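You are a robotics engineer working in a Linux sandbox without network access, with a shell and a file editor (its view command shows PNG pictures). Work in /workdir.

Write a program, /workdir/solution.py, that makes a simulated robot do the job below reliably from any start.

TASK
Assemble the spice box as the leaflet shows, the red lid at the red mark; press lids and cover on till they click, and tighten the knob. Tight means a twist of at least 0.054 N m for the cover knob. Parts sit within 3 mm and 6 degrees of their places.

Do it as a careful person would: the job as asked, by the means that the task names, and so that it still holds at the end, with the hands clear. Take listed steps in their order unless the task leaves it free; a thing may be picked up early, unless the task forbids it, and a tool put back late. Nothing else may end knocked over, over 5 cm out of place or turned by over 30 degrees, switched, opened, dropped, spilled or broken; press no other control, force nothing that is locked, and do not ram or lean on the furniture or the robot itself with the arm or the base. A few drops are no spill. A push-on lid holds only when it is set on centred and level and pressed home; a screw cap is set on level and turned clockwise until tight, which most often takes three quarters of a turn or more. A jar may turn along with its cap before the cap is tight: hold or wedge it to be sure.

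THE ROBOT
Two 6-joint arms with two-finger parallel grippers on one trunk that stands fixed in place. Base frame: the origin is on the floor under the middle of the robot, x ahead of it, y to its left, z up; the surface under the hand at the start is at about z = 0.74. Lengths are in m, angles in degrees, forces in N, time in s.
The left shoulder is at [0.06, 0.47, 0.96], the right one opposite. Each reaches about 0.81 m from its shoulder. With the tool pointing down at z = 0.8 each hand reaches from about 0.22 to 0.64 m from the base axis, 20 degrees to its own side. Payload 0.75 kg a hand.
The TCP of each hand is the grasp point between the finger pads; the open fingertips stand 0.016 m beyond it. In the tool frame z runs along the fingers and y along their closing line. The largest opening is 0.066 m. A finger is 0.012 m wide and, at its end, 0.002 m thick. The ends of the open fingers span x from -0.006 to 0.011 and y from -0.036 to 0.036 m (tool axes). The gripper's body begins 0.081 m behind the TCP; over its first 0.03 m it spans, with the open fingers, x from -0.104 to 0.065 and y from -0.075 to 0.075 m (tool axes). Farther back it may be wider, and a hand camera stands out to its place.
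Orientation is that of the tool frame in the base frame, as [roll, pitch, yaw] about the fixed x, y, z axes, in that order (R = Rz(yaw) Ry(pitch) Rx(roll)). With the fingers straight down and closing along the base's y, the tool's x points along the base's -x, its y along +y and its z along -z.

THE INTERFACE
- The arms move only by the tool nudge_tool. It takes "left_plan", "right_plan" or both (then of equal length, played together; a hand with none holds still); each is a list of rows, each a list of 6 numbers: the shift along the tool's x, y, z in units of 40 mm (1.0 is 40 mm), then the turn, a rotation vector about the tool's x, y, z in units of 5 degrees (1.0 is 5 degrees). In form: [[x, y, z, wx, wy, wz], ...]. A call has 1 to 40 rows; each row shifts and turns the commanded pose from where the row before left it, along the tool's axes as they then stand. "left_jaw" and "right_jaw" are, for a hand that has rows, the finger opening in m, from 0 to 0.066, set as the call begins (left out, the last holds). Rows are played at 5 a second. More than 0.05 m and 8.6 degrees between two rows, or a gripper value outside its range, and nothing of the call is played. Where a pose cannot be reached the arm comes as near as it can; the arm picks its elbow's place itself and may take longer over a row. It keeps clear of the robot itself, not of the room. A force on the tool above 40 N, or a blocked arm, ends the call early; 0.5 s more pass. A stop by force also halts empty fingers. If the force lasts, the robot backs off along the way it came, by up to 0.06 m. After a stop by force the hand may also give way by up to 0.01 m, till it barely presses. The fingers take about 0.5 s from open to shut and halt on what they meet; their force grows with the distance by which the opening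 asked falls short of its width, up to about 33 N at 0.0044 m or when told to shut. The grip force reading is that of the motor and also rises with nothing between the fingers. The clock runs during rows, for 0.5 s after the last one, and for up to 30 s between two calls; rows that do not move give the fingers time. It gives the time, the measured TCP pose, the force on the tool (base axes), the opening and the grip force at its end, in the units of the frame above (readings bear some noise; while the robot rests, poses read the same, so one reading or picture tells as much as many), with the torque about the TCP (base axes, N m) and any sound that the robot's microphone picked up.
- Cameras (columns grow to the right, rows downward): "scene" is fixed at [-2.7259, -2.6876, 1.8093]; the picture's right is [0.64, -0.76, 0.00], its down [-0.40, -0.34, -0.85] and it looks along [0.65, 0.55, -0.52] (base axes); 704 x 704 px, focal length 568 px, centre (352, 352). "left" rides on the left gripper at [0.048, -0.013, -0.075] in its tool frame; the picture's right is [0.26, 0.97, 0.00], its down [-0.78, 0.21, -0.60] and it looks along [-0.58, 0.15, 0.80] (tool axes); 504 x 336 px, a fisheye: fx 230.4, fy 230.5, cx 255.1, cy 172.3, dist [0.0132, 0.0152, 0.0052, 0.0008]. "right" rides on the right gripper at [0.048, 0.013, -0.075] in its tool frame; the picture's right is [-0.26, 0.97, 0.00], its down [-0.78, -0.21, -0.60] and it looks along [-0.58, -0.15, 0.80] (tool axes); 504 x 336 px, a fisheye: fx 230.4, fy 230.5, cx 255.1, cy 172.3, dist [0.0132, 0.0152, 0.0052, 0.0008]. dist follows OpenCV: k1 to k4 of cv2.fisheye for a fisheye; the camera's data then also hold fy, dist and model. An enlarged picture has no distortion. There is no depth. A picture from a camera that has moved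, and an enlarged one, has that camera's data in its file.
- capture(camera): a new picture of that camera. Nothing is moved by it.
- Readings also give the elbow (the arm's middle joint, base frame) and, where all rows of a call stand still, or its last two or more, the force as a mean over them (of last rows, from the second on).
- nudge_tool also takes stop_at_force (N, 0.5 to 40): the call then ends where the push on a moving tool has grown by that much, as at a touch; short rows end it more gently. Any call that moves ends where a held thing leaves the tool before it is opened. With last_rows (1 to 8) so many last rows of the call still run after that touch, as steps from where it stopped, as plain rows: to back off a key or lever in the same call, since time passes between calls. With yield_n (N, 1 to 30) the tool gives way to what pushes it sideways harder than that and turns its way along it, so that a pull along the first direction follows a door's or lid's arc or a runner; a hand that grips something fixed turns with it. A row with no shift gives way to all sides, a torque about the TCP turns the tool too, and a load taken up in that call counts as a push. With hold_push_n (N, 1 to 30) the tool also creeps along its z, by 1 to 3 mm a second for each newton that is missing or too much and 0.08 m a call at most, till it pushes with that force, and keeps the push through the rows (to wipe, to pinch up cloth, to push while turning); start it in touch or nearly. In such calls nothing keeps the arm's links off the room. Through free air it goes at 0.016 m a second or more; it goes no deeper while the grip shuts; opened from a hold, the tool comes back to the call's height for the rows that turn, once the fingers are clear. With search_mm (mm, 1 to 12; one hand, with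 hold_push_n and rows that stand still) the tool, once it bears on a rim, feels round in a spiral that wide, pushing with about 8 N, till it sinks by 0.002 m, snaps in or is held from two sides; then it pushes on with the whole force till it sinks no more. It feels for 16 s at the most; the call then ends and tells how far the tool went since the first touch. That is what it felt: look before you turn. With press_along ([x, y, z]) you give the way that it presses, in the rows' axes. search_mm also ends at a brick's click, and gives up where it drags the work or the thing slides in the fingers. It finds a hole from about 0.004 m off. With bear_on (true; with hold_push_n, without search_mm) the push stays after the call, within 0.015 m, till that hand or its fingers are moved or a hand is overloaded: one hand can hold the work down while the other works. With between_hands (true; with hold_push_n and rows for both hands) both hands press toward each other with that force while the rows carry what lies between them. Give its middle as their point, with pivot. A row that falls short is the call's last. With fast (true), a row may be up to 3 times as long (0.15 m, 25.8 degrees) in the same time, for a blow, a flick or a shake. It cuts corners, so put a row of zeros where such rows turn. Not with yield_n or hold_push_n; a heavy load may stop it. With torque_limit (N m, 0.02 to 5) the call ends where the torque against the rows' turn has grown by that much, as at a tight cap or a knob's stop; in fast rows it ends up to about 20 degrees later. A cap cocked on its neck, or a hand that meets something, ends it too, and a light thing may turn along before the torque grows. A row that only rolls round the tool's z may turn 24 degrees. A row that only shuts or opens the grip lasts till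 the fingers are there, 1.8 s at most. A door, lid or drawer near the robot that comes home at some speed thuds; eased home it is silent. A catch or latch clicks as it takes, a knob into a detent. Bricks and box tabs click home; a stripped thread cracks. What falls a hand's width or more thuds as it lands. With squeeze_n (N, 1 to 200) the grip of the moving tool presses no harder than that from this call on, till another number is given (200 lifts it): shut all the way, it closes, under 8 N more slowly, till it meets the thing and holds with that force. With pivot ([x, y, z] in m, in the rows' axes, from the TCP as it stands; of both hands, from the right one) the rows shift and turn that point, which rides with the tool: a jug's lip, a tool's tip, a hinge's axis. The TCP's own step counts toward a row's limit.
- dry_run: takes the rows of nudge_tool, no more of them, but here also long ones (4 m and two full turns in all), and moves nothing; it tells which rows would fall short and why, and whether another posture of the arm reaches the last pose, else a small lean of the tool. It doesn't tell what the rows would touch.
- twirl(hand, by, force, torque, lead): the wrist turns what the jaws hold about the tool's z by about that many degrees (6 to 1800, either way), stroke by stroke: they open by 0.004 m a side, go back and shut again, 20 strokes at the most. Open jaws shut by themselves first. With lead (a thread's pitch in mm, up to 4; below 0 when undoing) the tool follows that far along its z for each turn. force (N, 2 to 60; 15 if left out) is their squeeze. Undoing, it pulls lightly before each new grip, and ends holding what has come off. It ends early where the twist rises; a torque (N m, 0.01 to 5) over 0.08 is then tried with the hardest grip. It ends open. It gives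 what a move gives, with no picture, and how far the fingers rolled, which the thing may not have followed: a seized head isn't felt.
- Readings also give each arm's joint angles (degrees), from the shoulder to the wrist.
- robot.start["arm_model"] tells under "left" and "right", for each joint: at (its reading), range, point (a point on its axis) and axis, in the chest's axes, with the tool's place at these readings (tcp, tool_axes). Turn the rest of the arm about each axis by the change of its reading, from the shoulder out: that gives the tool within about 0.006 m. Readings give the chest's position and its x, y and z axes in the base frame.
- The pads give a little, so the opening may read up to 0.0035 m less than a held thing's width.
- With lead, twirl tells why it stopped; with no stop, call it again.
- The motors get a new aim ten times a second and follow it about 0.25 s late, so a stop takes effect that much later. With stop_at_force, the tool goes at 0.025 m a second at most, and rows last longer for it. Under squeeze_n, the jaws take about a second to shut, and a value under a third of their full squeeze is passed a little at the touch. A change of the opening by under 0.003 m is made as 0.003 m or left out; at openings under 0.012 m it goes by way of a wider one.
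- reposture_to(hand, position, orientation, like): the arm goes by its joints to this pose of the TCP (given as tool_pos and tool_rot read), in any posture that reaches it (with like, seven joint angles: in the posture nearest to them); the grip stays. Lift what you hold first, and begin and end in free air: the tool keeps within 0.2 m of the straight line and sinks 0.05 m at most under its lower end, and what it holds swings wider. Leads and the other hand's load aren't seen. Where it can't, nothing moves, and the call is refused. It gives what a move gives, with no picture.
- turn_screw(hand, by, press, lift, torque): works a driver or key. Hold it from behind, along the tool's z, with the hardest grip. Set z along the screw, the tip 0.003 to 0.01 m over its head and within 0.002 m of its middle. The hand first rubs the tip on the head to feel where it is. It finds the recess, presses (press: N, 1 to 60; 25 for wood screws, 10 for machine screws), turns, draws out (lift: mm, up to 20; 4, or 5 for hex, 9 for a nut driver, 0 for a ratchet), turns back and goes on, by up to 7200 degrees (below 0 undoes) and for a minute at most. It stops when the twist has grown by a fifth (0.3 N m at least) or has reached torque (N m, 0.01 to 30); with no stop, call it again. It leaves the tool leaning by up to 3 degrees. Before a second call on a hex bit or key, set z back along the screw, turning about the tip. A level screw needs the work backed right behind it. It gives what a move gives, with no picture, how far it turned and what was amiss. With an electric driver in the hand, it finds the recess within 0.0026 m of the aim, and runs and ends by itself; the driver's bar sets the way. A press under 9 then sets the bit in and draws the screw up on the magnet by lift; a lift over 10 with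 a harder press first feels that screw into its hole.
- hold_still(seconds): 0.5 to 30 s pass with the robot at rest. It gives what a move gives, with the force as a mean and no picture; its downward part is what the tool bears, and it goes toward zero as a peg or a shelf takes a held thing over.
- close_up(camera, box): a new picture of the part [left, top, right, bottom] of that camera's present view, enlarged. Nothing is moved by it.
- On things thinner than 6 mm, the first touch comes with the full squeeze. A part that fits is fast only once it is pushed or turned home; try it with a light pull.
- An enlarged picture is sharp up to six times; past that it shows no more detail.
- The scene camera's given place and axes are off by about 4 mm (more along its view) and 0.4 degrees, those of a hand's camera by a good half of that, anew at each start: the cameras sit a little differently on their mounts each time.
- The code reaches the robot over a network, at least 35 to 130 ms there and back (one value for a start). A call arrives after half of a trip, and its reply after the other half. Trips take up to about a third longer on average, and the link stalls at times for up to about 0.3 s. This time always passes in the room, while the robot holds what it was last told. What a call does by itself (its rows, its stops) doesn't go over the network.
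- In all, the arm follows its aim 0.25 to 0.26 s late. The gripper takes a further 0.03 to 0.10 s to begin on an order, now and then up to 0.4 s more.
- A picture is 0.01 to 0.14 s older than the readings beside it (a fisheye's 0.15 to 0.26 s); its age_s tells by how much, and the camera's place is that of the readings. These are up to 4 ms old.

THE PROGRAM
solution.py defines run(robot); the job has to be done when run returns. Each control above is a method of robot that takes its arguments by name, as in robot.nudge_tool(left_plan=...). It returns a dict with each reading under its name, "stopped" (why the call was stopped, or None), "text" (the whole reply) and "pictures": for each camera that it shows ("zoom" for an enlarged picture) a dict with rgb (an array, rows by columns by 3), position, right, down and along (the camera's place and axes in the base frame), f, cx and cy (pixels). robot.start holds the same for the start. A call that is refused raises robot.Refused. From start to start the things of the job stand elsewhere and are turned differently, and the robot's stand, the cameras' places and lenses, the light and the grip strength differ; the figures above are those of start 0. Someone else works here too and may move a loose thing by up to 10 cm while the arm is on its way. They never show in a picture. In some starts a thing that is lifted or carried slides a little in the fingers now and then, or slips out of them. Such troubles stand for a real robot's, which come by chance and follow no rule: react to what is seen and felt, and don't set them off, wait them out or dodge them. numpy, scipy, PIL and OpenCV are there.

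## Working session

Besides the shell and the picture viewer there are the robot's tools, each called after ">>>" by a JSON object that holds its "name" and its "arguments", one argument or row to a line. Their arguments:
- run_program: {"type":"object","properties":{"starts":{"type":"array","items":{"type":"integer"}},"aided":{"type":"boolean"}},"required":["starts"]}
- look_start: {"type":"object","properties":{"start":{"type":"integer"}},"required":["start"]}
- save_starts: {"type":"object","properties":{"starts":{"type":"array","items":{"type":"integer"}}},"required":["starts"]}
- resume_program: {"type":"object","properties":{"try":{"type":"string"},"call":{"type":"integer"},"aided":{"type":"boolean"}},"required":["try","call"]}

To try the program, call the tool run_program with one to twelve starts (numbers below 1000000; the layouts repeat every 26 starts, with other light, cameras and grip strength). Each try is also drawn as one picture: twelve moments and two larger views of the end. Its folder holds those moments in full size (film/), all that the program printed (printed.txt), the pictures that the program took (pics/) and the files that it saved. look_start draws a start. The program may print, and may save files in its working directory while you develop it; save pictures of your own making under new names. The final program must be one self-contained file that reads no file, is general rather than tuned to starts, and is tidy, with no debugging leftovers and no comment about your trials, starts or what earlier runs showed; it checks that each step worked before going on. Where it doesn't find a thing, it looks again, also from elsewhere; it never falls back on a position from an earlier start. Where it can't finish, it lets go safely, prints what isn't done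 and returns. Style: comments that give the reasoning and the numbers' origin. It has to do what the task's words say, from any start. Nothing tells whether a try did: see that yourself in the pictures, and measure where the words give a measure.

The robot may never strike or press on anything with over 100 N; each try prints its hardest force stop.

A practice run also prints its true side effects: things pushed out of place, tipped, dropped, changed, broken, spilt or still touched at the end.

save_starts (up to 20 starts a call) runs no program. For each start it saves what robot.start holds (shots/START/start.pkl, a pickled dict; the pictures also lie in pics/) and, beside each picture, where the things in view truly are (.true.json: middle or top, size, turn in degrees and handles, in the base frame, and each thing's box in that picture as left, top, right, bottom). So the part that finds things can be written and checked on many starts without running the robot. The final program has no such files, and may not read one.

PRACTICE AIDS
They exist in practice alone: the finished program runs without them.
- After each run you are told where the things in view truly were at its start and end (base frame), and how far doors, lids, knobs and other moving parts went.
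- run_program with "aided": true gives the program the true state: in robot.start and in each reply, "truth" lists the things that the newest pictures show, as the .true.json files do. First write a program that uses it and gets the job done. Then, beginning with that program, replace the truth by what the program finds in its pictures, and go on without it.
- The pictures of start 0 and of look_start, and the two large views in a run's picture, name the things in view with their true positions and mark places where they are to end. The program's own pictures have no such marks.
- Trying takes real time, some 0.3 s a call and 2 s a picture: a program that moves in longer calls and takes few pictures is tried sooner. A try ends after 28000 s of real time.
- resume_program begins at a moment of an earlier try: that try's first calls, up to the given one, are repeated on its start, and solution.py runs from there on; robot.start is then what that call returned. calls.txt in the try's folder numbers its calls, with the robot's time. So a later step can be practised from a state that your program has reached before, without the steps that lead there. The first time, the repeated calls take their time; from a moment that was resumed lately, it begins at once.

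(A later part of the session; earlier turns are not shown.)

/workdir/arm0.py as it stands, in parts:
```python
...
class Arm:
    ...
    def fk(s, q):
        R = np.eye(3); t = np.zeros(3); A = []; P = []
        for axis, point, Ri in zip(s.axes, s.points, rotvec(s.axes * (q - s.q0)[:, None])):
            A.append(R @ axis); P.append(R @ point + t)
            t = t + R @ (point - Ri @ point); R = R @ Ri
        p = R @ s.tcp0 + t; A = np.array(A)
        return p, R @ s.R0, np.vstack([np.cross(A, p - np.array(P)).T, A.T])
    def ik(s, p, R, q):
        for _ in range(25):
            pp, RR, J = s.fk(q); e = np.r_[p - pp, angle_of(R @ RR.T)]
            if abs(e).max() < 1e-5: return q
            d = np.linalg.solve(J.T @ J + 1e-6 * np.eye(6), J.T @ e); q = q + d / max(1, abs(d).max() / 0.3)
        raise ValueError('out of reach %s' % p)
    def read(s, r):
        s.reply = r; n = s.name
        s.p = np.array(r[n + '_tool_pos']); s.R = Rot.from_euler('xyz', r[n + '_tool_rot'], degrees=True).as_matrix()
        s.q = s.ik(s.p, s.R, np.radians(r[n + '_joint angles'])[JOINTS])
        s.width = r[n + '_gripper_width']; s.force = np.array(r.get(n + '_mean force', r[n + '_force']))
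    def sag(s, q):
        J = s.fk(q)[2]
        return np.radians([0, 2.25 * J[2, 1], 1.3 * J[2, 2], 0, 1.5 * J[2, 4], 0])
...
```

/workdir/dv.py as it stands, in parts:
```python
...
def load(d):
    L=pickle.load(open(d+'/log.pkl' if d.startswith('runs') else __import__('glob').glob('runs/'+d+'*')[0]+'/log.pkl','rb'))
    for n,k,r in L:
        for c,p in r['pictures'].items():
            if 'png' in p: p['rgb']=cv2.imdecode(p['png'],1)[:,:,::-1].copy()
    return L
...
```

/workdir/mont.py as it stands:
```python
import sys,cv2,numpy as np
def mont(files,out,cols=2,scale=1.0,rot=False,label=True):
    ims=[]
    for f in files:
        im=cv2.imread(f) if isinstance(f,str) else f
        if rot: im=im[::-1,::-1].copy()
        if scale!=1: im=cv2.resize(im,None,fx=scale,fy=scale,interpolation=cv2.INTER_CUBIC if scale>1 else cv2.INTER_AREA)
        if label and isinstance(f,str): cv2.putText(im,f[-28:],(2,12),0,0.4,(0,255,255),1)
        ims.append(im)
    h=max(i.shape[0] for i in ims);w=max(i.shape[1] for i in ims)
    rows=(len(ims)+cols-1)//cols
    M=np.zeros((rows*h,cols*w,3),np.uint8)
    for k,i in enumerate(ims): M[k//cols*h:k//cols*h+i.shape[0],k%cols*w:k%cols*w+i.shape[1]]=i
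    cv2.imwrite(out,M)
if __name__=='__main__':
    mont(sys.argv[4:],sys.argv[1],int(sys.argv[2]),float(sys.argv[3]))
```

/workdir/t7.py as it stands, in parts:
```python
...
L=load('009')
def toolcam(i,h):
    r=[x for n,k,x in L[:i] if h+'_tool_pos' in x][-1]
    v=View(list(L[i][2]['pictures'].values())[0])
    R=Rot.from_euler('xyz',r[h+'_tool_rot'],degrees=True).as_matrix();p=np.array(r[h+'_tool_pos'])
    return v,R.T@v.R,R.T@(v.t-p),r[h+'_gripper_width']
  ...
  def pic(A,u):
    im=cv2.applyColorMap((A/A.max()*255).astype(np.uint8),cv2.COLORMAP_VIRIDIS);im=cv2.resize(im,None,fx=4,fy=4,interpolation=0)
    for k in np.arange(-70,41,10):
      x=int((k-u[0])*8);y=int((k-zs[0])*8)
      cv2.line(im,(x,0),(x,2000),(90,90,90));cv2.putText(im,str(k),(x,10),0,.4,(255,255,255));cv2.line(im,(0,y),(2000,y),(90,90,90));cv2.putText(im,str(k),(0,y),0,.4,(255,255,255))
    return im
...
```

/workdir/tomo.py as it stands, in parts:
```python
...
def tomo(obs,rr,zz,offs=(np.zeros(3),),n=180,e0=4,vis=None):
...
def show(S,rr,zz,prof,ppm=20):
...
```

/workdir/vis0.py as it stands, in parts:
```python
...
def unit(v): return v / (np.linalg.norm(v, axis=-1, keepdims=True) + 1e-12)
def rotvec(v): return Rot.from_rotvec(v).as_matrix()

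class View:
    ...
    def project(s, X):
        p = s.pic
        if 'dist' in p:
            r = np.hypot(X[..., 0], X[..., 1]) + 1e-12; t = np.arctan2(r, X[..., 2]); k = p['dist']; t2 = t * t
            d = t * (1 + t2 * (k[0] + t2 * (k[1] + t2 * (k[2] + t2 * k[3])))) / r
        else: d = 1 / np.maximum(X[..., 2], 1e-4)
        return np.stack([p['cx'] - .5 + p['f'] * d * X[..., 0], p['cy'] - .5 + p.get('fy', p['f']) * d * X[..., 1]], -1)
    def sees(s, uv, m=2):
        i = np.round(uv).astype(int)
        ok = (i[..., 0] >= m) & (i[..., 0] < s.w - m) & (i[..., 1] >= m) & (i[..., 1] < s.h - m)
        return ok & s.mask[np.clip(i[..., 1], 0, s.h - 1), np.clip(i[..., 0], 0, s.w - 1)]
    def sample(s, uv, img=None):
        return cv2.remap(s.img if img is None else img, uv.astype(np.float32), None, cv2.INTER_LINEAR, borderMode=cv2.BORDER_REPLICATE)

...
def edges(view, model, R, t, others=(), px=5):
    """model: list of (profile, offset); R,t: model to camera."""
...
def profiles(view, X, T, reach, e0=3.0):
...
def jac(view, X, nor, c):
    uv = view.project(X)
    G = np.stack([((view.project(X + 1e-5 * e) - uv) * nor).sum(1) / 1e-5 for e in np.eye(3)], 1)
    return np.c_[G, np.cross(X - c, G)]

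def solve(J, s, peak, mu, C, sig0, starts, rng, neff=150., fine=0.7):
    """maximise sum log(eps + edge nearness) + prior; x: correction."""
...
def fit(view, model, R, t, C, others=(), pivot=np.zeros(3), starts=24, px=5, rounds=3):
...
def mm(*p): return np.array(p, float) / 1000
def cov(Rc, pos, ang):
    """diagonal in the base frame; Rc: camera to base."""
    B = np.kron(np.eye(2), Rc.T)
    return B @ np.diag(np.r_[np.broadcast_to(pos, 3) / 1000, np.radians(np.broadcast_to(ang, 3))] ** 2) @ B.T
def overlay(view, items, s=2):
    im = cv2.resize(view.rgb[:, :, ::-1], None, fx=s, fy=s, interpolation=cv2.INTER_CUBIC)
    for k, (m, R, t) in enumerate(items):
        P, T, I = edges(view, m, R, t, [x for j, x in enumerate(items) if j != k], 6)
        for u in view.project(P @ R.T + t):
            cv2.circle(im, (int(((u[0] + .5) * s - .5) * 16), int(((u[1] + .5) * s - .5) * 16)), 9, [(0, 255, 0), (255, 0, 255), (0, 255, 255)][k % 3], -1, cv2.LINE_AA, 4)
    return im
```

View /workdir/v/a.png

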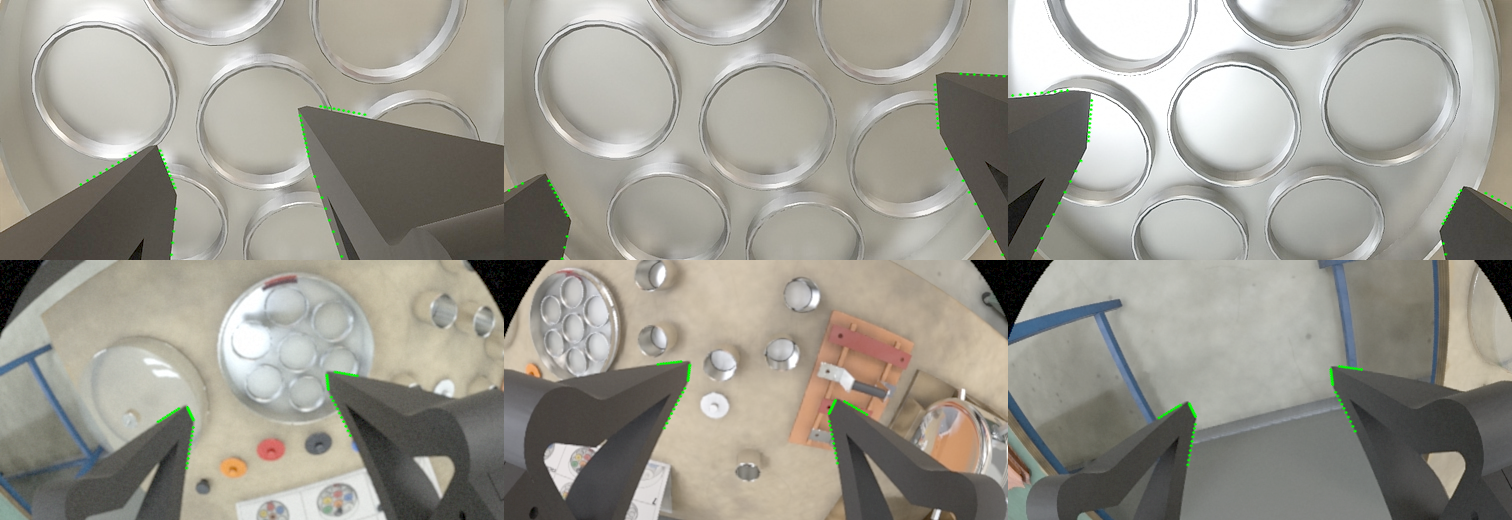

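```bash
cd /workdir && python3 - <<'E'
import json,glob,collections
S=collections.defaultdict(set)
for f in glob.glob('shots/*/pics/*.true.json'):
    d=json.load(open(f)); d=d if isinstance(d,list) else d.get('things',d)
    for o in d: S[o['name']].add(tuple(o['size']))
for k,v in S.items():
    if len(v)<4 and any(w in k for w in('spice','lid','cover')): print(k,v)
E
cat >> vis0.py <<'E'

FINGER = mm((-1.4, 0, 16.4), (8.2, 0, 16.4), (-1.4, 2.5, 16.4), (8.2, 2.5, 16.4), (-23, 4, -45), (-23, 22, -45), (33, 4, -42), (33, 25, -42),
            (35, 4, -58), (35, 27, -58), (-28, 4, -72), (-28, 30, -72), (24, 4, -72), (24, 30, -72))
TIP_EDGES = mm(((10.6, 7.9, 5), (8.2, 2.4, 16.5)), ((8.2, 0, 16.5), (-1.4, 0, 16.3)), ((-1.4, 0, 16.3), (-11, 2.7, -10)))
def mask_fingers(view, R, t, width, slack=0.002):
    """R, t: camera in tool frame."""
    hull = np.zeros((view.h, view.w), np.uint8)
    i, j = np.triu_indices(len(FINGER), 1); f = np.linspace(0, 1, 7)[:, None, None]
    P = (FINGER[i] * f + FINGER[j] * (1 - f)).reshape(-1, 3)
    for side in (-1, 1):
        X = ((P + [0, width / 2, 0]) * [1, side, 1] - t) @ R
        uv = view.project(X[X[:, 2] > 0.008])
        cv2.fillConvexPoly(hull, cv2.convexHull(np.round(uv).astype(np.int32)), 1)
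    disc = lambda r: cv2.getStructuringElement(cv2.MORPH_ELLIPSE, (2 * int(r) + 1,) * 2)
    hull = cv2.dilate(hull, disc(1 + slack / 0.09 * view.pic['f']))
    grey = cv2.GaussianBlur(view.rgb, (0, 0), 1)
    dark = (grey.max(-1) < 85) & (np.ptp(grey, axis=-1) < 25)
    view.fingers = cv2.morphologyEx((dark & (hull > 0)).astype(np.uint8), cv2.MORPH_CLOSE, disc(3))
    view.mask = cv2.dilate(view.fingers, disc(3)) == 0
    if 'dist' in view.pic:
        v, u = np.mgrid[:view.h, :view.w]
        view.mask &= np.hypot(u - view.pic['cx'], v - view.pic['cy']) < 1.08 * view.pic['f']

def mount_shift(view, R, t, width):
    f = np.linspace(.12, .88, 14)[:, None]
    P = np.vstack([a + f * (b - a) for a, b in TIP_EDGES]); T = np.repeat(unit(TIP_EDGES[:, 1] - TIP_EDGES[:, 0]), len(f), 0)
    P = np.vstack([(P + [0, width / 2, 0]) * [1, s, 1] for s in (-1, 1)]); T = np.vstack([T * [1, -1, 1], -T])
    shift = np.zeros(3); k = view.pic['f'] / 230
    for reach in (18, 8, 3, 2):
        X = (P - t - shift) @ R; uv = view.project(X); tan = unit(view.project(X + 1e-4 * T @ R) - uv); nor = np.c_[tan[:, 1], -tan[:, 0]]
        s = np.arange(-reach * k, reach * k, .25); at = uv[:, None] + s[None, :, None] * nor[:, None]
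        g = view.sample(at).mean(-1) ** 2 / 256
        step = (g[:, 6:] - g[:, :-6]) / (g[:, :-6] + 25); d = s[3:-3][step.argmax(1)]
        if reach < 4: d = s[3:-3][(g[:, 6:] - g[:, :-6]).argmax(1)]
        good = (step.max(1) > 0.15) & view.sees(uv); J = -jac(view, X, nor, X)[:, :3] @ R.T; w = good * 1.; x = np.zeros(3)
        for scale in (8, 4, 2, 1, .5, .5):
            x = np.linalg.solve((J.T * w) @ J + np.eye(3) / 0.003 ** 2, (J.T * w) @ d - shift / 0.003 ** 2)
            w = good / (1 + ((J @ x - d) / scale / k) ** 2) ** 2
        shift = shift + x
    return shift, np.mean(good & (abs(J @ x - d) < 0.7 * k))
E
cat > t9.py <<'E'
from t7 import *
from t3 import *
from tomo import *
import sys
sh={}
for h,ids in (('right',(87,88,85)),('left',(182,183,180))):
    for i in ids:
        v,R,t,w=toolcam(i,h);s,q=mount_shift(v,R,t,w);print(h,i,s*1000,q)
        if i in(88,183): sh[h]=s
TIN=mm((0,0),(101.5,0),(105.5,4),(105.5,20),(102,21),(102,32),(100,32),(100,2.5),(0,2.5))
RING=mm((27.2,2.5),(27.2,13),(26.3,13),(24.7,11.3),(24.7,2.5))
def tinm(p=.063,TIN=TIN,RING=RING): return [(TIN,O)]+[(RING,np.array([p*(k<6)*np.cos(k*np.pi/3),p*(k<6)*np.sin(k*np.pi/3),0])) for k in range(7)]
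obs=[];ims=[]
for i,(n,k,r) in enumerate(L):
    if n=='close_up' and (k['box'][0]!=165 or i in(88,183)):
        h=k['camera'];v,R,t,w=toolcam(i,h);mask_fingers(v,R,t+sh[h],w)
        X=np.array([.406,.014,.74]);R0=v.R.T@rotvec([0,0,np.radians(-91+30)]);t0=v.R.T@(X-v.t)
        R2,t2,hit,C=fit(v,tinm(),R0,t0,cov(v.R,5,2),starts=48)
        print(i,h,round(hit,2),v.R@(t2-t0)*1000,v.R@Rot.from_matrix(R2@R0.T).as_rotvec(degrees=True))
        obs.append((v,R2,t2));im=overlay(v,[(tinm(),R2,t2)],1);im[~v.mask]//=2;im[~v.mask,0]+=100;ims.append(im)
pickle.dump((obs,sh),open('geo.pkl','wb'))
mont([ims[i] for i in(0,3,4,8,12,17)],'v/a.png',3,1,True)
E
python3 t9.py
```

```text
spice tin {(0.211, 0.211, 0.032)}
spice cup {(0.049, 0.049, 0.045)}
red cup lid {(0.05, 0.05, 0.022)}
yellow cup lid {(0.05, 0.05, 0.022)}
green cup lid {(0.05, 0.05, 0.022)}
black cup lid {(0.05, 0.05, 0.022)}
white cup lid {(0.05, 0.05, 0.022)}
blue cup lid {(0.05, 0.05, 0.022)}
orange cup lid {(0.05, 0.05, 0.022)}
clear cover {(0.212, 0.212, 0.075)}
cover knob {(0.03, 0.03, 0.026)}
right 87 [-2.261   1.2059  1.9299] 1.0
right 88 [-2.2089  1.1116  2.2317] 0.9047619047619048
right 85 [-2.1374  1.2054  1.779 ] 1.0
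left 182 [ 2.2228 -1.9783  0.2905] 0.9761904761904762
left 183 [ 2.2368 -2.0733  0.2271] 0.8928571428571429
left 180 [ 1.9492 -2.3238  0.3441] 0.9166666666666666
14 right 0.53 [ 4.9506 -5.0739  2.341 ] [-0.3055  1.1972 -2.3247]
23 right 0.53 [ 3.6356 -4.3033  1.5463] [-1.0352 -0.273  -2.0528]
32 right 0.5 [ 2.2718 -3.7518  1.1461] [-0.6332  0.5266 -2.2074]
37 right 0.49 [ 0.0603 -1.8977 -0.8386] [ 0.4377  0.5916 -1.5988]
46 right 0.51 [-2.4636 -0.5899 -1.2754] [ 0.4242  0.7416 -1.3955]
54 right 0.51 [-0.7757 -2.0864  2.4677] [-0.2962 -0.0207 -2.0893]
63 right 0.49 [ 3.3457 -3.2681  0.0037] [-1.1556  1.3814 -1.8592]
88 right 0.52 [ 3.6081 -5.6884  5.9563] [-1.2008 -0.1617 -2.5114]
100 left 0.58 [ 5.5876 -1.5387 -0.0826] [-0.0575 -0.341   2.4635]
109 left 0.56 [ 3.546   1.8065 -1.5174] [-0.4474 -0.1944  2.675 ]
118 left 0.54 [ 5.6968 -3.9028 -0.5711] [-0.1832 -0.1606  2.4618]
125 left 0.55 [ 4.265  -0.9247  1.5369] [ 0.9285 -0.5472  2.4833]
129 left 0.55 [ 2.9112 -2.5839  0.7987] [-0.4191  0.0505  2.2547]
138 left 0.51 [ 1.4922 -4.5858  0.7531] [-0.9015  0.2662  2.4519]
147 left 0.55 [-0.7095 -6.2464  1.2299] [-1.0136  0.476   1.9582]
156 left 0.56 [ 2.6362 -4.3139  1.2511] [0.7179 0.5362 2.0607]
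161 left 0.49 [ 0.1472 -1.7054  0.8278] [-1.4742 -0.7821  1.5018]
183 left 0.56 [ 3.9553 -0.5365  4.7014] [0.3422 0.0634 2.5675]
```

View /workdir/v/a.png

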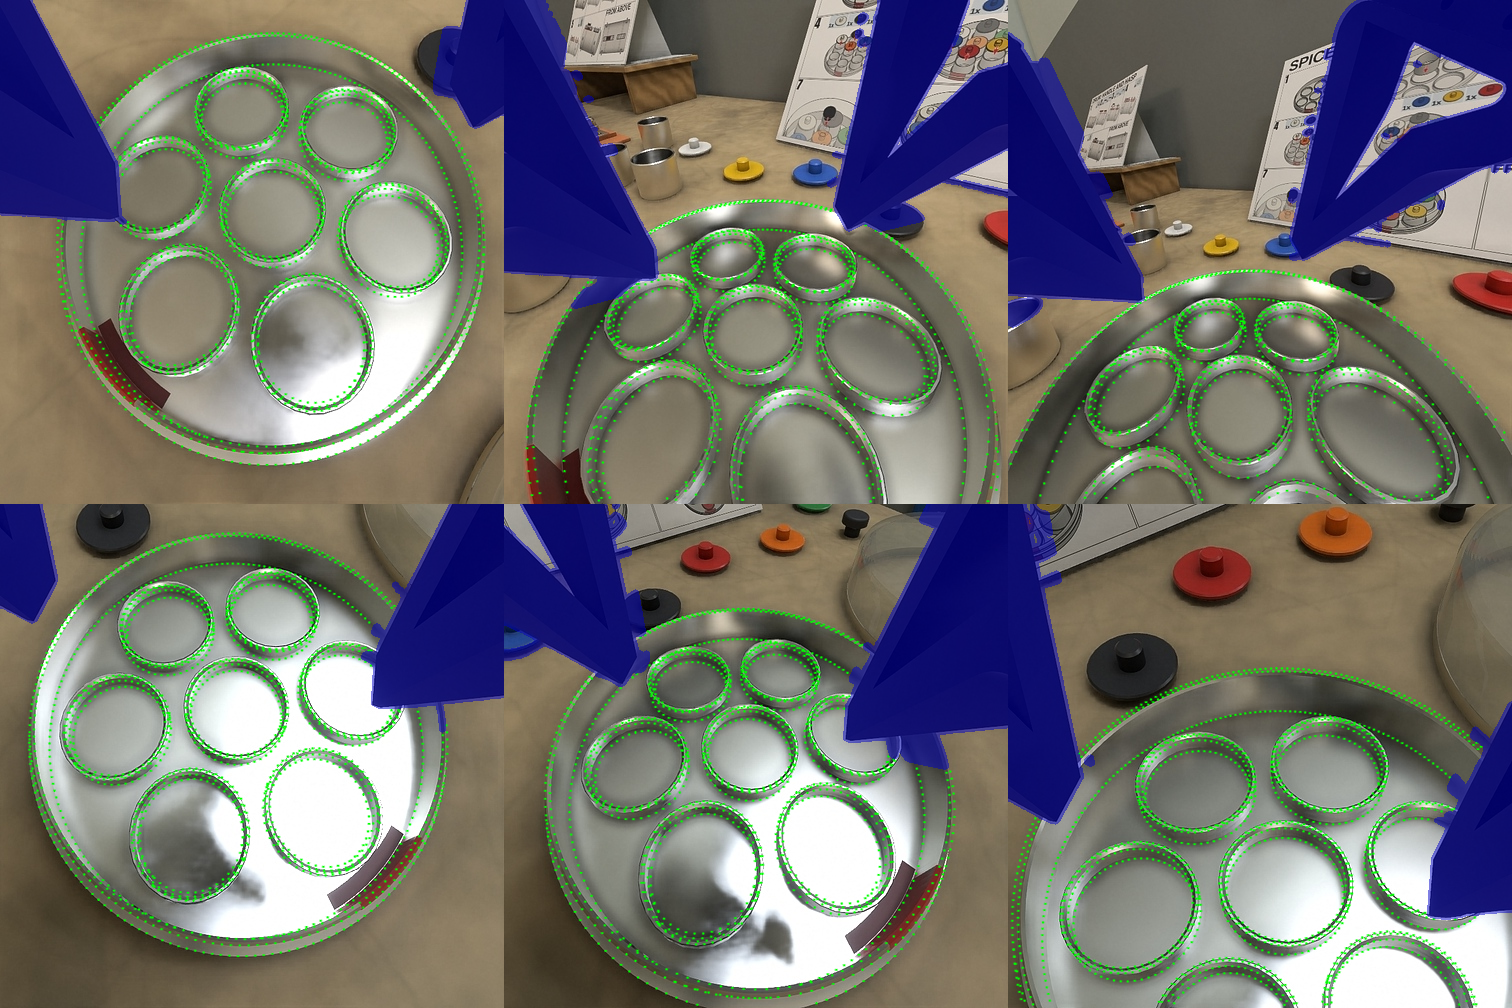

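```bash
cd /workdir && cat > ba.py <<'E'
from dv import *
from vis0 import *
def refine(obs,build,p0,sd,sigs=(2,1.5,1,1,.7,.7,.6,.6),use=None,verbose=True):
    """obs: list of [view,R,t,(others)]; build(p)->model"""
    p=np.array(p0,float);sd=np.array(sd,float);obs=[list(o) for o in obs]
    for sig in sigs:
        m=build(p);H=np.diag(1/sd**2);g=(np.array(p0)-p)/sd**2;keep=[];hits=[]
        for o in obs:
            v,R,t=o[:3];P,T,I=edges(v,m,R,t,o[3] if len(o)>3 else ())
            k=(I%1000<100) if use is None else np.array([use(i//1000,i%1000) for i in I]);P,T,I=P[k],T[k],I[k]
            X=P@R.T+t;uv,nor,s,peak=profiles(v,X,T@R.T,6);J=jac(v,X,nor,t)
            K=np.exp(-s**2/2/sig**2);A=peak@K;d=(peak@(K*s))/(A+1e-6);w=A/(A+.3)/sig**2*.3
            off=np.array([m[j][1] for j in I//1000]);rad=unit((P-off)*[1,1,0]);S=[]
            def where(mm_):
                rz=np.array([mm_[i//1000][0][i%100] for i in I]);return np.array([mm_[j][1] for j in I//1000])+rad*rz[:,:1]+rz[:,1:]*[0,0,1]
            W0=where(m)
            for j in range(len(p)):
                q=p.copy();q[j]+=.01;S.append((((where(build(q))-W0)/.01)@R.T*J[:,:3]).sum(1))
            S=np.array(S).T;Hi=np.linalg.inv((J.T*w)@J+np.eye(6)*1e2);B=(J.T*w)@S;b=(J.T*w)@d
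            H+=(S.T*w)@S-B.T@Hi@B;g+=(S.T*w)@d-B.T@Hi@b;keep.append((Hi,B,b));hits.append((I,np.minimum(A,1),d))
        dp=1.5*np.linalg.solve(H,g);p+=dp
        for o,(Hi,B,b) in zip(obs,keep):
            x=Hi@(1.5*b-B@dp);o[2]=o[2]+x[:3];o[1]=rotvec(x[3:])@o[1]
    I,A,d=[np.concatenate(x) for x in zip(*hits)];I=np.minimum(I//1000,1)*1000+I%1000
    if verbose: print(p.round(2),'\n sd',np.sqrt(np.diag(np.linalg.inv(H))).round(2),'hit',A.mean().round(3),{int(i):round(float(A[I==i].mean()),2) for i in np.unique(I)})
    return p,obs
E
cat > t10.py <<'E'
from ba import *
from tomo import *
from mont import mont
O=np.zeros(3)
obs,sh=pickle.load(open('geo.pkl','rb'))
def build(p):
    pitch,ro,zr,ri,rc,zc,zf,no,ni,zb,rb,zl,rf=p
    TIN=mm((0,0),(rf,0),(rb,zl),(rb,zb),(no,zb+1),(no,32),(ni,32),(ni,zf),(0,zf))
    RING=mm((ro,zf),(ro,zr),(ri,zr),(rc,zc),(rc,zf))
    return [(TIN,O)]+[(RING,np.array([pitch*(k<6)*np.cos(k*np.pi/3),pitch*(k<6)*np.sin(k*np.pi/3),0])/1000) for k in range(7)]
p0=[64,27.5,13,26.5,25,11.3,2.5,102,100,20,105.5,4,101.5];sd=[3,2,3,2,2,3,3,2,2,3,.02,3,3]
p,obs=refine(obs,build,p0,sd,(3,3,2,2,2,1.5,1.5,1,1,1,1,.7,.7,.7,.7,.6,.6))
m=build(p);pickle.dump((obs,p),open('geo2.pkl','wb'))
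rr=np.arange(20,32,.2);zz=np.arange(-2,18,.2);a=show(tomo(obs,rr,zz,[o for _,o in m[1:]],60),rr,zz,m[1][0],30)
rr=np.arange(94,110,.25);zz=np.arange(-3,36,.25);b=show(tomo(obs,rr,zz,n=360),rr,zz,m[0][0],20)
mont([a,b],'v/a.png',2)
E
python3 t10.py
```

```text
[ 64.3   26.99  15.14  26.99  26.75  15.27   2.4  101.85  99.47  20.83 105.5    9.67 101.5 ] 
 sd [0.02 0.01 0.03 0.01 0.01 0.04 0.04 0.03 0.03 0.13 0.02 1.08 3.  ] hit 0.601 {2: 0.31, 3: 0.77, 4: 0.5, 5: 0.58, 6: 0.69, 7: 0.33, 1000: 0.41, 1001: 0.7, 1002: 0.7, 1003: 0.67, 1004: 0.37}
```

View /workdir/v/a.png

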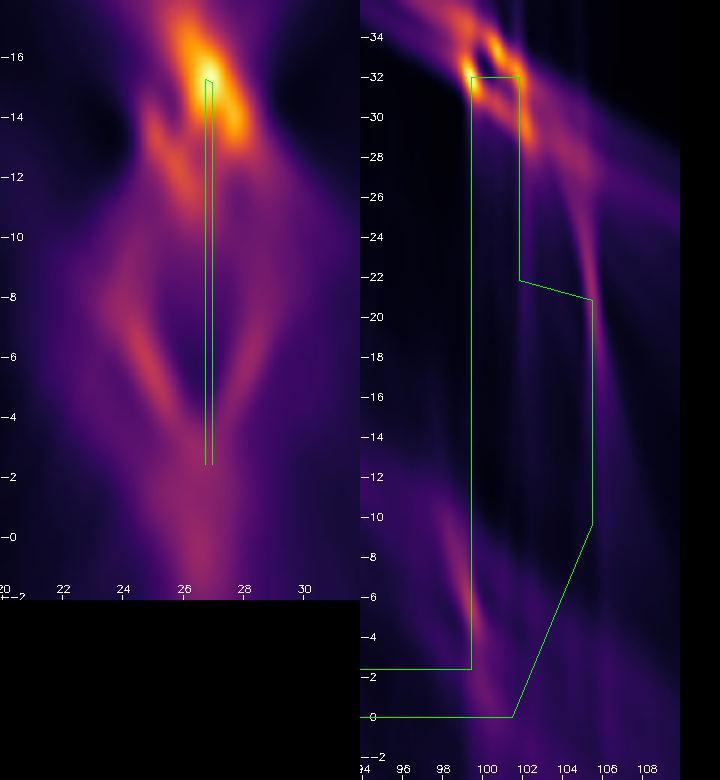

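```bash
cd /workdir && cat > t6.py <<'E'
from t7 import *
def g(i,x,y,w,h,s=4): return cv2.resize(L[i][2]['pictures']['zoom']['rgb'][::-1,::-1,::-1][y:y+h,x:x+w],None,fx=s,fy=s,interpolation=cv2.INTER_CUBIC)
mont([g(46,280,340,190,150),g(54,140,350,190,150),g(32,310,350,190,150),g(54,280,330,190,150)],'v/a.png',2)
E
python3 t6.py
```

```text
(no output)
```

View /workdir/v/a.png

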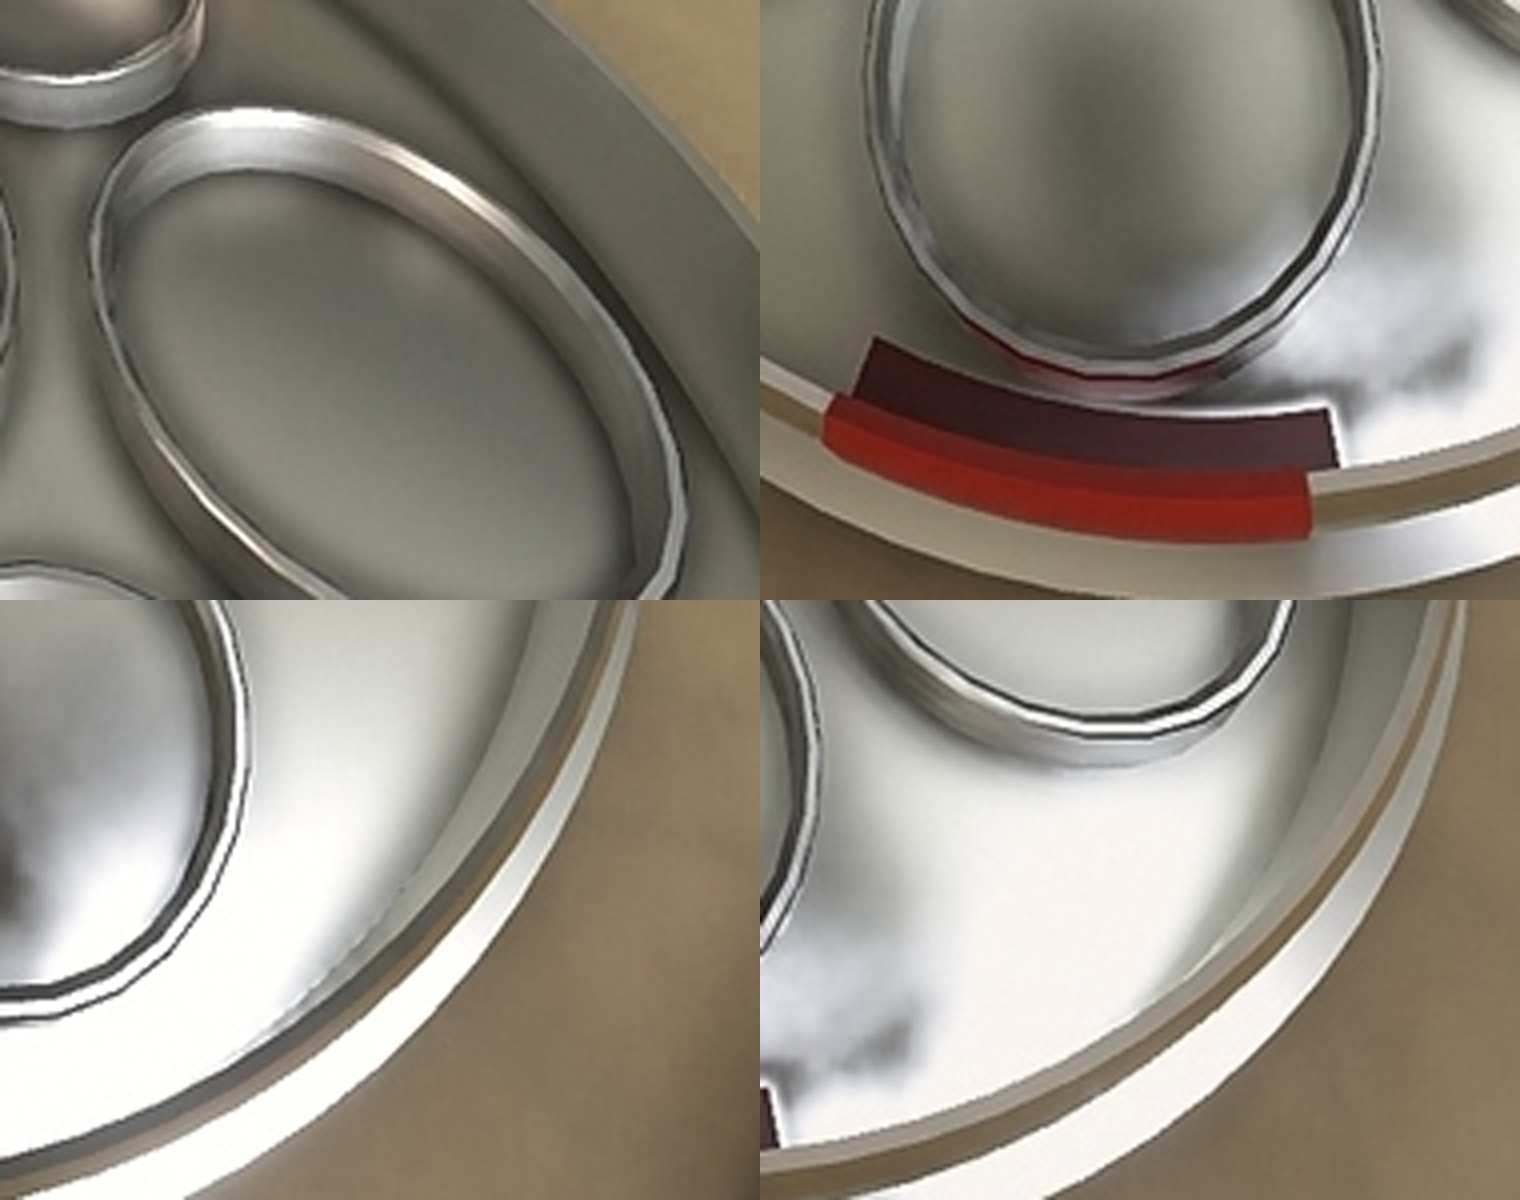

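```bash
cd /workdir && cat > t11.py <<'E'
from dv import *
from vis0 import *
exec(open('arm0.py').read())
class Rb: pass
for run,h in (('010','right'),('009','right'),('009','left'),('008','right')):
    L=load(run);rb=Rb();rb.start=L[0][2];a=Arm(rb,h);rows=[]
    def tau(r): return a.fk(a.q)[2].T@np.r_[r[h+'_force'],r[h+'_wrist_torque']]
    t0=tau(L[0][2]);TA=[]
    for n,k,r in L[1:]:
        if h+'_tool_pos' not in r: continue
        q0=a.q;aim0=q0+a.sag(q0);p,R,_=a.fk(aim0);a.read(r);t1=tau(r)
        if n=='nudge_tool' and h+'_plan' in k and not r['stopped'] and 'out of' not in r['text']:
            for w in k[h+'_plan']: p=p+R@np.array(w[:3])*.04;R=R@rotvec(np.radians(np.array(w[3:])*5))
            try: d=a.ik(p,R,aim0)-aim0
            except ValueError: t0=t1;continue
            if abs(d).max()<.05: rows.append(np.r_[np.degrees(d-(a.q-q0)),t1-t0])
            TA.append(np.r_[t1,np.degrees(a.q-q0),a.fk(a.q)[2][2]])
        t0=t1
    D=np.array(rows);TA=np.array(TA);print(run,h,len(D))
    for j in range(6):
        k=D[:,j]@D[:,6+j]/(D[:,j]@D[:,j]);e=D[:,j]-D[:,6+j]/k
        up=TA[TA[:,6+j]>.3,j];dn=TA[TA[:,6+j]<-.3,j]
        print(' J',j,'Kp %.0f Nm/rad'%(k*57.3),'sd lag %.2f resid %.3f'%(D[:,j].std(),e.std()),'  tau+ %.2f+-%.2f (%d) tau- %.2f+-%.2f (%d)'%(up.mean(),up.std(),len(up),dn.mean(),dn.std(),len(dn)))
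E
python3 t11.py 2>&1 | grep -v -i "warn\|ret\b\|arrmean\|return"
```

```text
  print(' J',j,'Kp %.0f Nm/rad'%(k*57.3),'sd lag %.2f resid %.3f'%(D[:,j].std(),e.std()),'  tau+ %.2f+-%.2f (%d) tau- %.2f+-%.2f (%d)'%(up.mean(),up.std(),len(up),dn.mean(),dn.std(),len(dn)))
010 right 168
 J 0 Kp -5 Nm/rad sd lag 0.29 resid 4.498   tau+ 0.01+-0.24 (18) tau- 0.05+-0.24 (15)
 J 1 Kp -41 Nm/rad sd lag 0.76 resid 1.121   tau+ -0.37+-0.54 (19) tau- 0.64+-0.40 (15)
 J 2 Kp -159 Nm/rad sd lag 0.32 resid 0.369   tau+ -1.26+-0.35 (21) tau- 1.05+-0.57 (20)
 J 3 Kp -1 Nm/rad sd lag 0.17 resid 7.025   tau+ 0.02+-0.09 (8) tau- 0.02+-0.07 (8)
 J 4 Kp -56 Nm/rad sd lag 0.34 resid 0.778   tau+ 0.26+-0.49 (41) tau- 0.04+-0.60 (33)
 J 5 Kp -1 Nm/rad sd lag 0.16 resid 2.529   tau+ 0.00+-0.04 (6) tau- 0.02+-0.03 (9)
009 right 90
 J 0 Kp -17 Nm/rad sd lag 0.33 resid 1.126   tau+ -0.21+-0.33 (14) tau- 0.10+-0.25 (19)
 J 1 Kp -11 Nm/rad sd lag 0.83 resid 4.494   tau+ 0.08+-0.68 (28) tau- 0.09+-0.46 (23)
 J 2 Kp -137 Nm/rad sd lag 0.52 resid 0.431   tau+ -1.38+-0.57 (22) tau- 1.56+-0.74 (18)
 J 3 Kp -6 Nm/rad sd lag 0.21 resid 1.141   tau+ -0.03+-0.10 (14) tau- -0.00+-0.10 (11)
 J 4 Kp -14 Nm/rad sd lag 0.26 resid 4.679   tau+ 0.36+-0.90 (20) tau- -0.54+-0.95 (29)
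 J 5 Kp -3 Nm/rad sd lag 0.25 resid 0.933   tau+ -0.04+-0.02 (13) tau- 0.05+-0.02 (14)
009 left 74
 J 0 Kp -12 Nm/rad sd lag 0.34 resid 1.865   tau+ 0.09+-0.40 (7) tau- 0.29+-0.45 (12)
 J 1 Kp -7 Nm/rad sd lag 0.91 resid 6.322   tau+ 0.17+-0.50 (20) tau- 0.16+-0.39 (22)
 J 2 Kp -145 Nm/rad sd lag 0.52 resid 0.475   tau+ -1.01+-1.00 (23) tau- 1.13+-0.82 (24)
 J 3 Kp -5 Nm/rad sd lag 0.24 resid 1.839   tau+ 0.02+-0.10 (17) tau- 0.01+-0.11 (13)
 J 4 Kp -15 Nm/rad sd lag 0.28 resid 5.128   tau+ 0.53+-0.97 (19) tau- -0.44+-0.76 (19)
 J 5 Kp 0 Nm/rad sd lag 0.24 resid 14.087   tau+ -0.03+-0.03 (14) tau- 0.02+-0.03 (19)
008 right 2
 J 0 Kp 56 Nm/rad sd lag 0.05 resid 0.087   tau+ 0.10+-0.00 (1) tau- 0.12+-0.00 (1)
 J 1 Kp 50 Nm/rad sd lag 0.18 resid 0.013   tau+ 0.91+-0.00 (1) tau- 0.06+-0.06 (2)
 J 2 Kp -352 Nm/rad sd lag 0.12 resid 0.003   tau+ -1.21+-0.19 (2) tau- 1.53+-0.51 (2)
 J 3 Kp 3074 Nm/rad sd lag 0.00 resid 0.001   tau+ nan+-nan (0) tau- nan+-nan (0)
 J 4 Kp 300 Nm/rad sd lag 0.11 resid 0.009   tau+ 1.60+-0.00 (1) tau- -0.83+-0.00 (1)
 J 5 Kp -19 Nm/rad sd lag 0.09 resid 0.157   tau+ nan+-nan (0) tau- 0.04+-0.03 (2)
```

```bash
cd /workdir && sed -i "s/def tau(r): return .*/def tau(r): return a.fk(a.q)[2].T@np.r_[r[h+'_force'],np.array(r[h+'_wrist_torque'])*KK]/; s/^class Rb: pass/class Rb: pass\nimport sys;KK=float(sys.argv[1])/; s/,('009','left'),('008','right')//" t11.py && python3 t11.py 0 2>&1 | grep " J \|right"; python3 t11.py -1 2>&1 | grep " J \|right"; python3 - <<'E'
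from dv import *
L=load('010')
for n,k,r in L[20:32]: print(r['right_force'],r['right_wrist_torque'],r.get('right_mean force'),r['right_joint angles'])
E
```

```text
010 right 168
 J 0 Kp -5 Nm/rad sd lag 0.29 resid 4.446   tau+ 0.02+-0.24 (18) tau- 0.06+-0.24 (15)
 J 1 Kp -41 Nm/rad sd lag 0.76 resid 1.152   tau+ -0.40+-0.55 (19) tau- 0.62+-0.41 (15)
 J 2 Kp -160 Nm/rad sd lag 0.32 resid 0.372   tau+ -1.28+-0.38 (21) tau- 1.03+-0.59 (20)
 J 3 Kp -4 Nm/rad sd lag 0.17 resid 1.298   tau+ 0.01+-0.09 (8) tau- 0.00+-0.07 (8)
 J 4 Kp -55 Nm/rad sd lag 0.34 resid 0.821   tau+ 0.27+-0.51 (41) tau- 0.01+-0.59 (33)
 J 5 Kp -0 Nm/rad sd lag 0.16 resid 0.820   tau+ 0.00+-0.00 (6) tau- -0.00+-0.00 (9)
009 right 90
 J 0 Kp -19 Nm/rad sd lag 0.33 resid 1.027   tau+ -0.22+-0.32 (14) tau- 0.13+-0.27 (19)
 J 1 Kp -12 Nm/rad sd lag 0.83 resid 4.502   tau+ 0.06+-0.70 (28) tau- 0.08+-0.47 (23)
 J 2 Kp -136 Nm/rad sd lag 0.52 resid 0.446   tau+ -1.40+-0.59 (22) tau- 1.58+-0.76 (18)
 J 3 Kp -4 Nm/rad sd lag 0.21 resid 1.798   tau+ -0.01+-0.08 (14) tau- -0.01+-0.10 (11)
 J 4 Kp -16 Nm/rad sd lag 0.26 resid 4.218   tau+ 0.40+-0.91 (20) tau- -0.58+-0.96 (29)
 J 5 Kp 0 Nm/rad sd lag 0.25 resid 2.035   tau+ 0.00+-0.00 (13) tau- -0.00+-0.00 (14)
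010 right 168
 J 0 Kp -5 Nm/rad sd lag 0.29 resid 4.443   tau+ 0.03+-0.25 (18) tau- 0.07+-0.24 (15)
 J 1 Kp -41 Nm/rad sd lag 0.76 resid 1.189   tau+ -0.42+-0.57 (19) tau- 0.59+-0.42 (15)
 J 2 Kp -162 Nm/rad sd lag 0.32 resid 0.376   tau+ -1.30+-0.40 (21) tau- 1.00+-0.61 (20)
 J 3 Kp -8 Nm/rad sd lag 0.17 resid 0.762   tau+ -0.00+-0.10 (8) tau- -0.02+-0.07 (8)
 J 4 Kp -53 Nm/rad sd lag 0.34 resid 0.873   tau+ 0.28+-0.53 (41) tau- -0.03+-0.57 (33)
 J 5 Kp 1 Nm/rad sd lag 0.16 resid 2.557   tau+ -0.00+-0.04 (6) tau- -0.02+-0.03 (9)
009 right 90
 J 0 Kp -21 Nm/rad sd lag 0.33 resid 0.965   tau+ -0.23+-0.32 (14) tau- 0.15+-0.29 (19)
 J 1 Kp -12 Nm/rad sd lag 0.83 resid 4.544   tau+ 0.04+-0.73 (28) tau- 0.06+-0.48 (23)
 J 2 Kp -135 Nm/rad sd lag 0.52 resid 0.465   tau+ -1.42+-0.61 (22) tau- 1.60+-0.79 (18)
 J 3 Kp -1 Nm/rad sd lag 0.21 resid 5.537   tau+ 0.00+-0.07 (14) tau- -0.02+-0.10 (11)
 J 4 Kp -18 Nm/rad sd lag 0.26 resid 3.864   tau+ 0.45+-0.91 (20) tau- -0.63+-0.97 (29)
 J 5 Kp 3 Nm/rad sd lag 0.25 resid 0.930   tau+ 0.04+-0.02 (13) tau- -0.05+-0.02 (14)
[3.1, 4.2, -2.0] [-0.07, 0.07, 0.03] None [54.4, 38.0, 0.0, 71.8, -0.4, 49.6, -0.4]
[-0.1, 1.4, 1.8] [-0.06, 0.02, -0.03] None [54.4, 38.4, 0.0, 72.4, 0.0, 49.1, -0.7]
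[2.9, 3.6, -1.5] [-0.07, 0.02, -0.01] None [54.4, 37.9, 0.0, 72.4, -0.3, 49.4, -0.6]
[-1.4, -1.0, 1.5] [-0.01, 0.04, -0.07] None [54.4, 38.5, 0.0, 72.4, -0.4, 49.3, -0.6]
[0.7, 2.1, -2.2] [-0.01, 0.06, 0.03] None [54.4, 38.1, 0.0, 72.3, -0.2, 49.8, -0.8]
[-1.2, -0.1, 2.3] [-0.05, 0.03, 0.06] None [54.3, 38.1, 0.0, 72.5, -0.1, 49.2, -0.8]
[1.2, 3.4, -0.5] [0.02, -0.05, 0.0] None [54.3, 38.1, 0.0, 73.0, -0.1, 49.4, -0.8]
[-1.8, -2.4, -1.9] [0.11, 0.01, -0.07] None [54.3, 38.1, 0.0, 72.3, -0.2, 49.3, -0.7]
[3.3, 3.7, 0.8] [-0.02, 0.03, -0.03] None [54.3, 38.1, 0.0, 73.0, -0.1, 49.3, -0.9]
[-1.2, -1.8, -0.9] [-0.07, 0.05, 0.03] None [54.3, 38.1, 0.0, 71.8, -0.3, 49.7, -0.5]
[2.1, 3.3, 0.4] [-0.03, 0.03, -0.02] None [54.3, 38.1, 0.0, 72.8, -0.4, 49.5, -0.5]
[-1.6, -2.1, -0.7] [-0.07, 0.03, -0.02] None [54.3, 38.1, 0.0, 71.9, -0.3, 49.3, -0.5]
```

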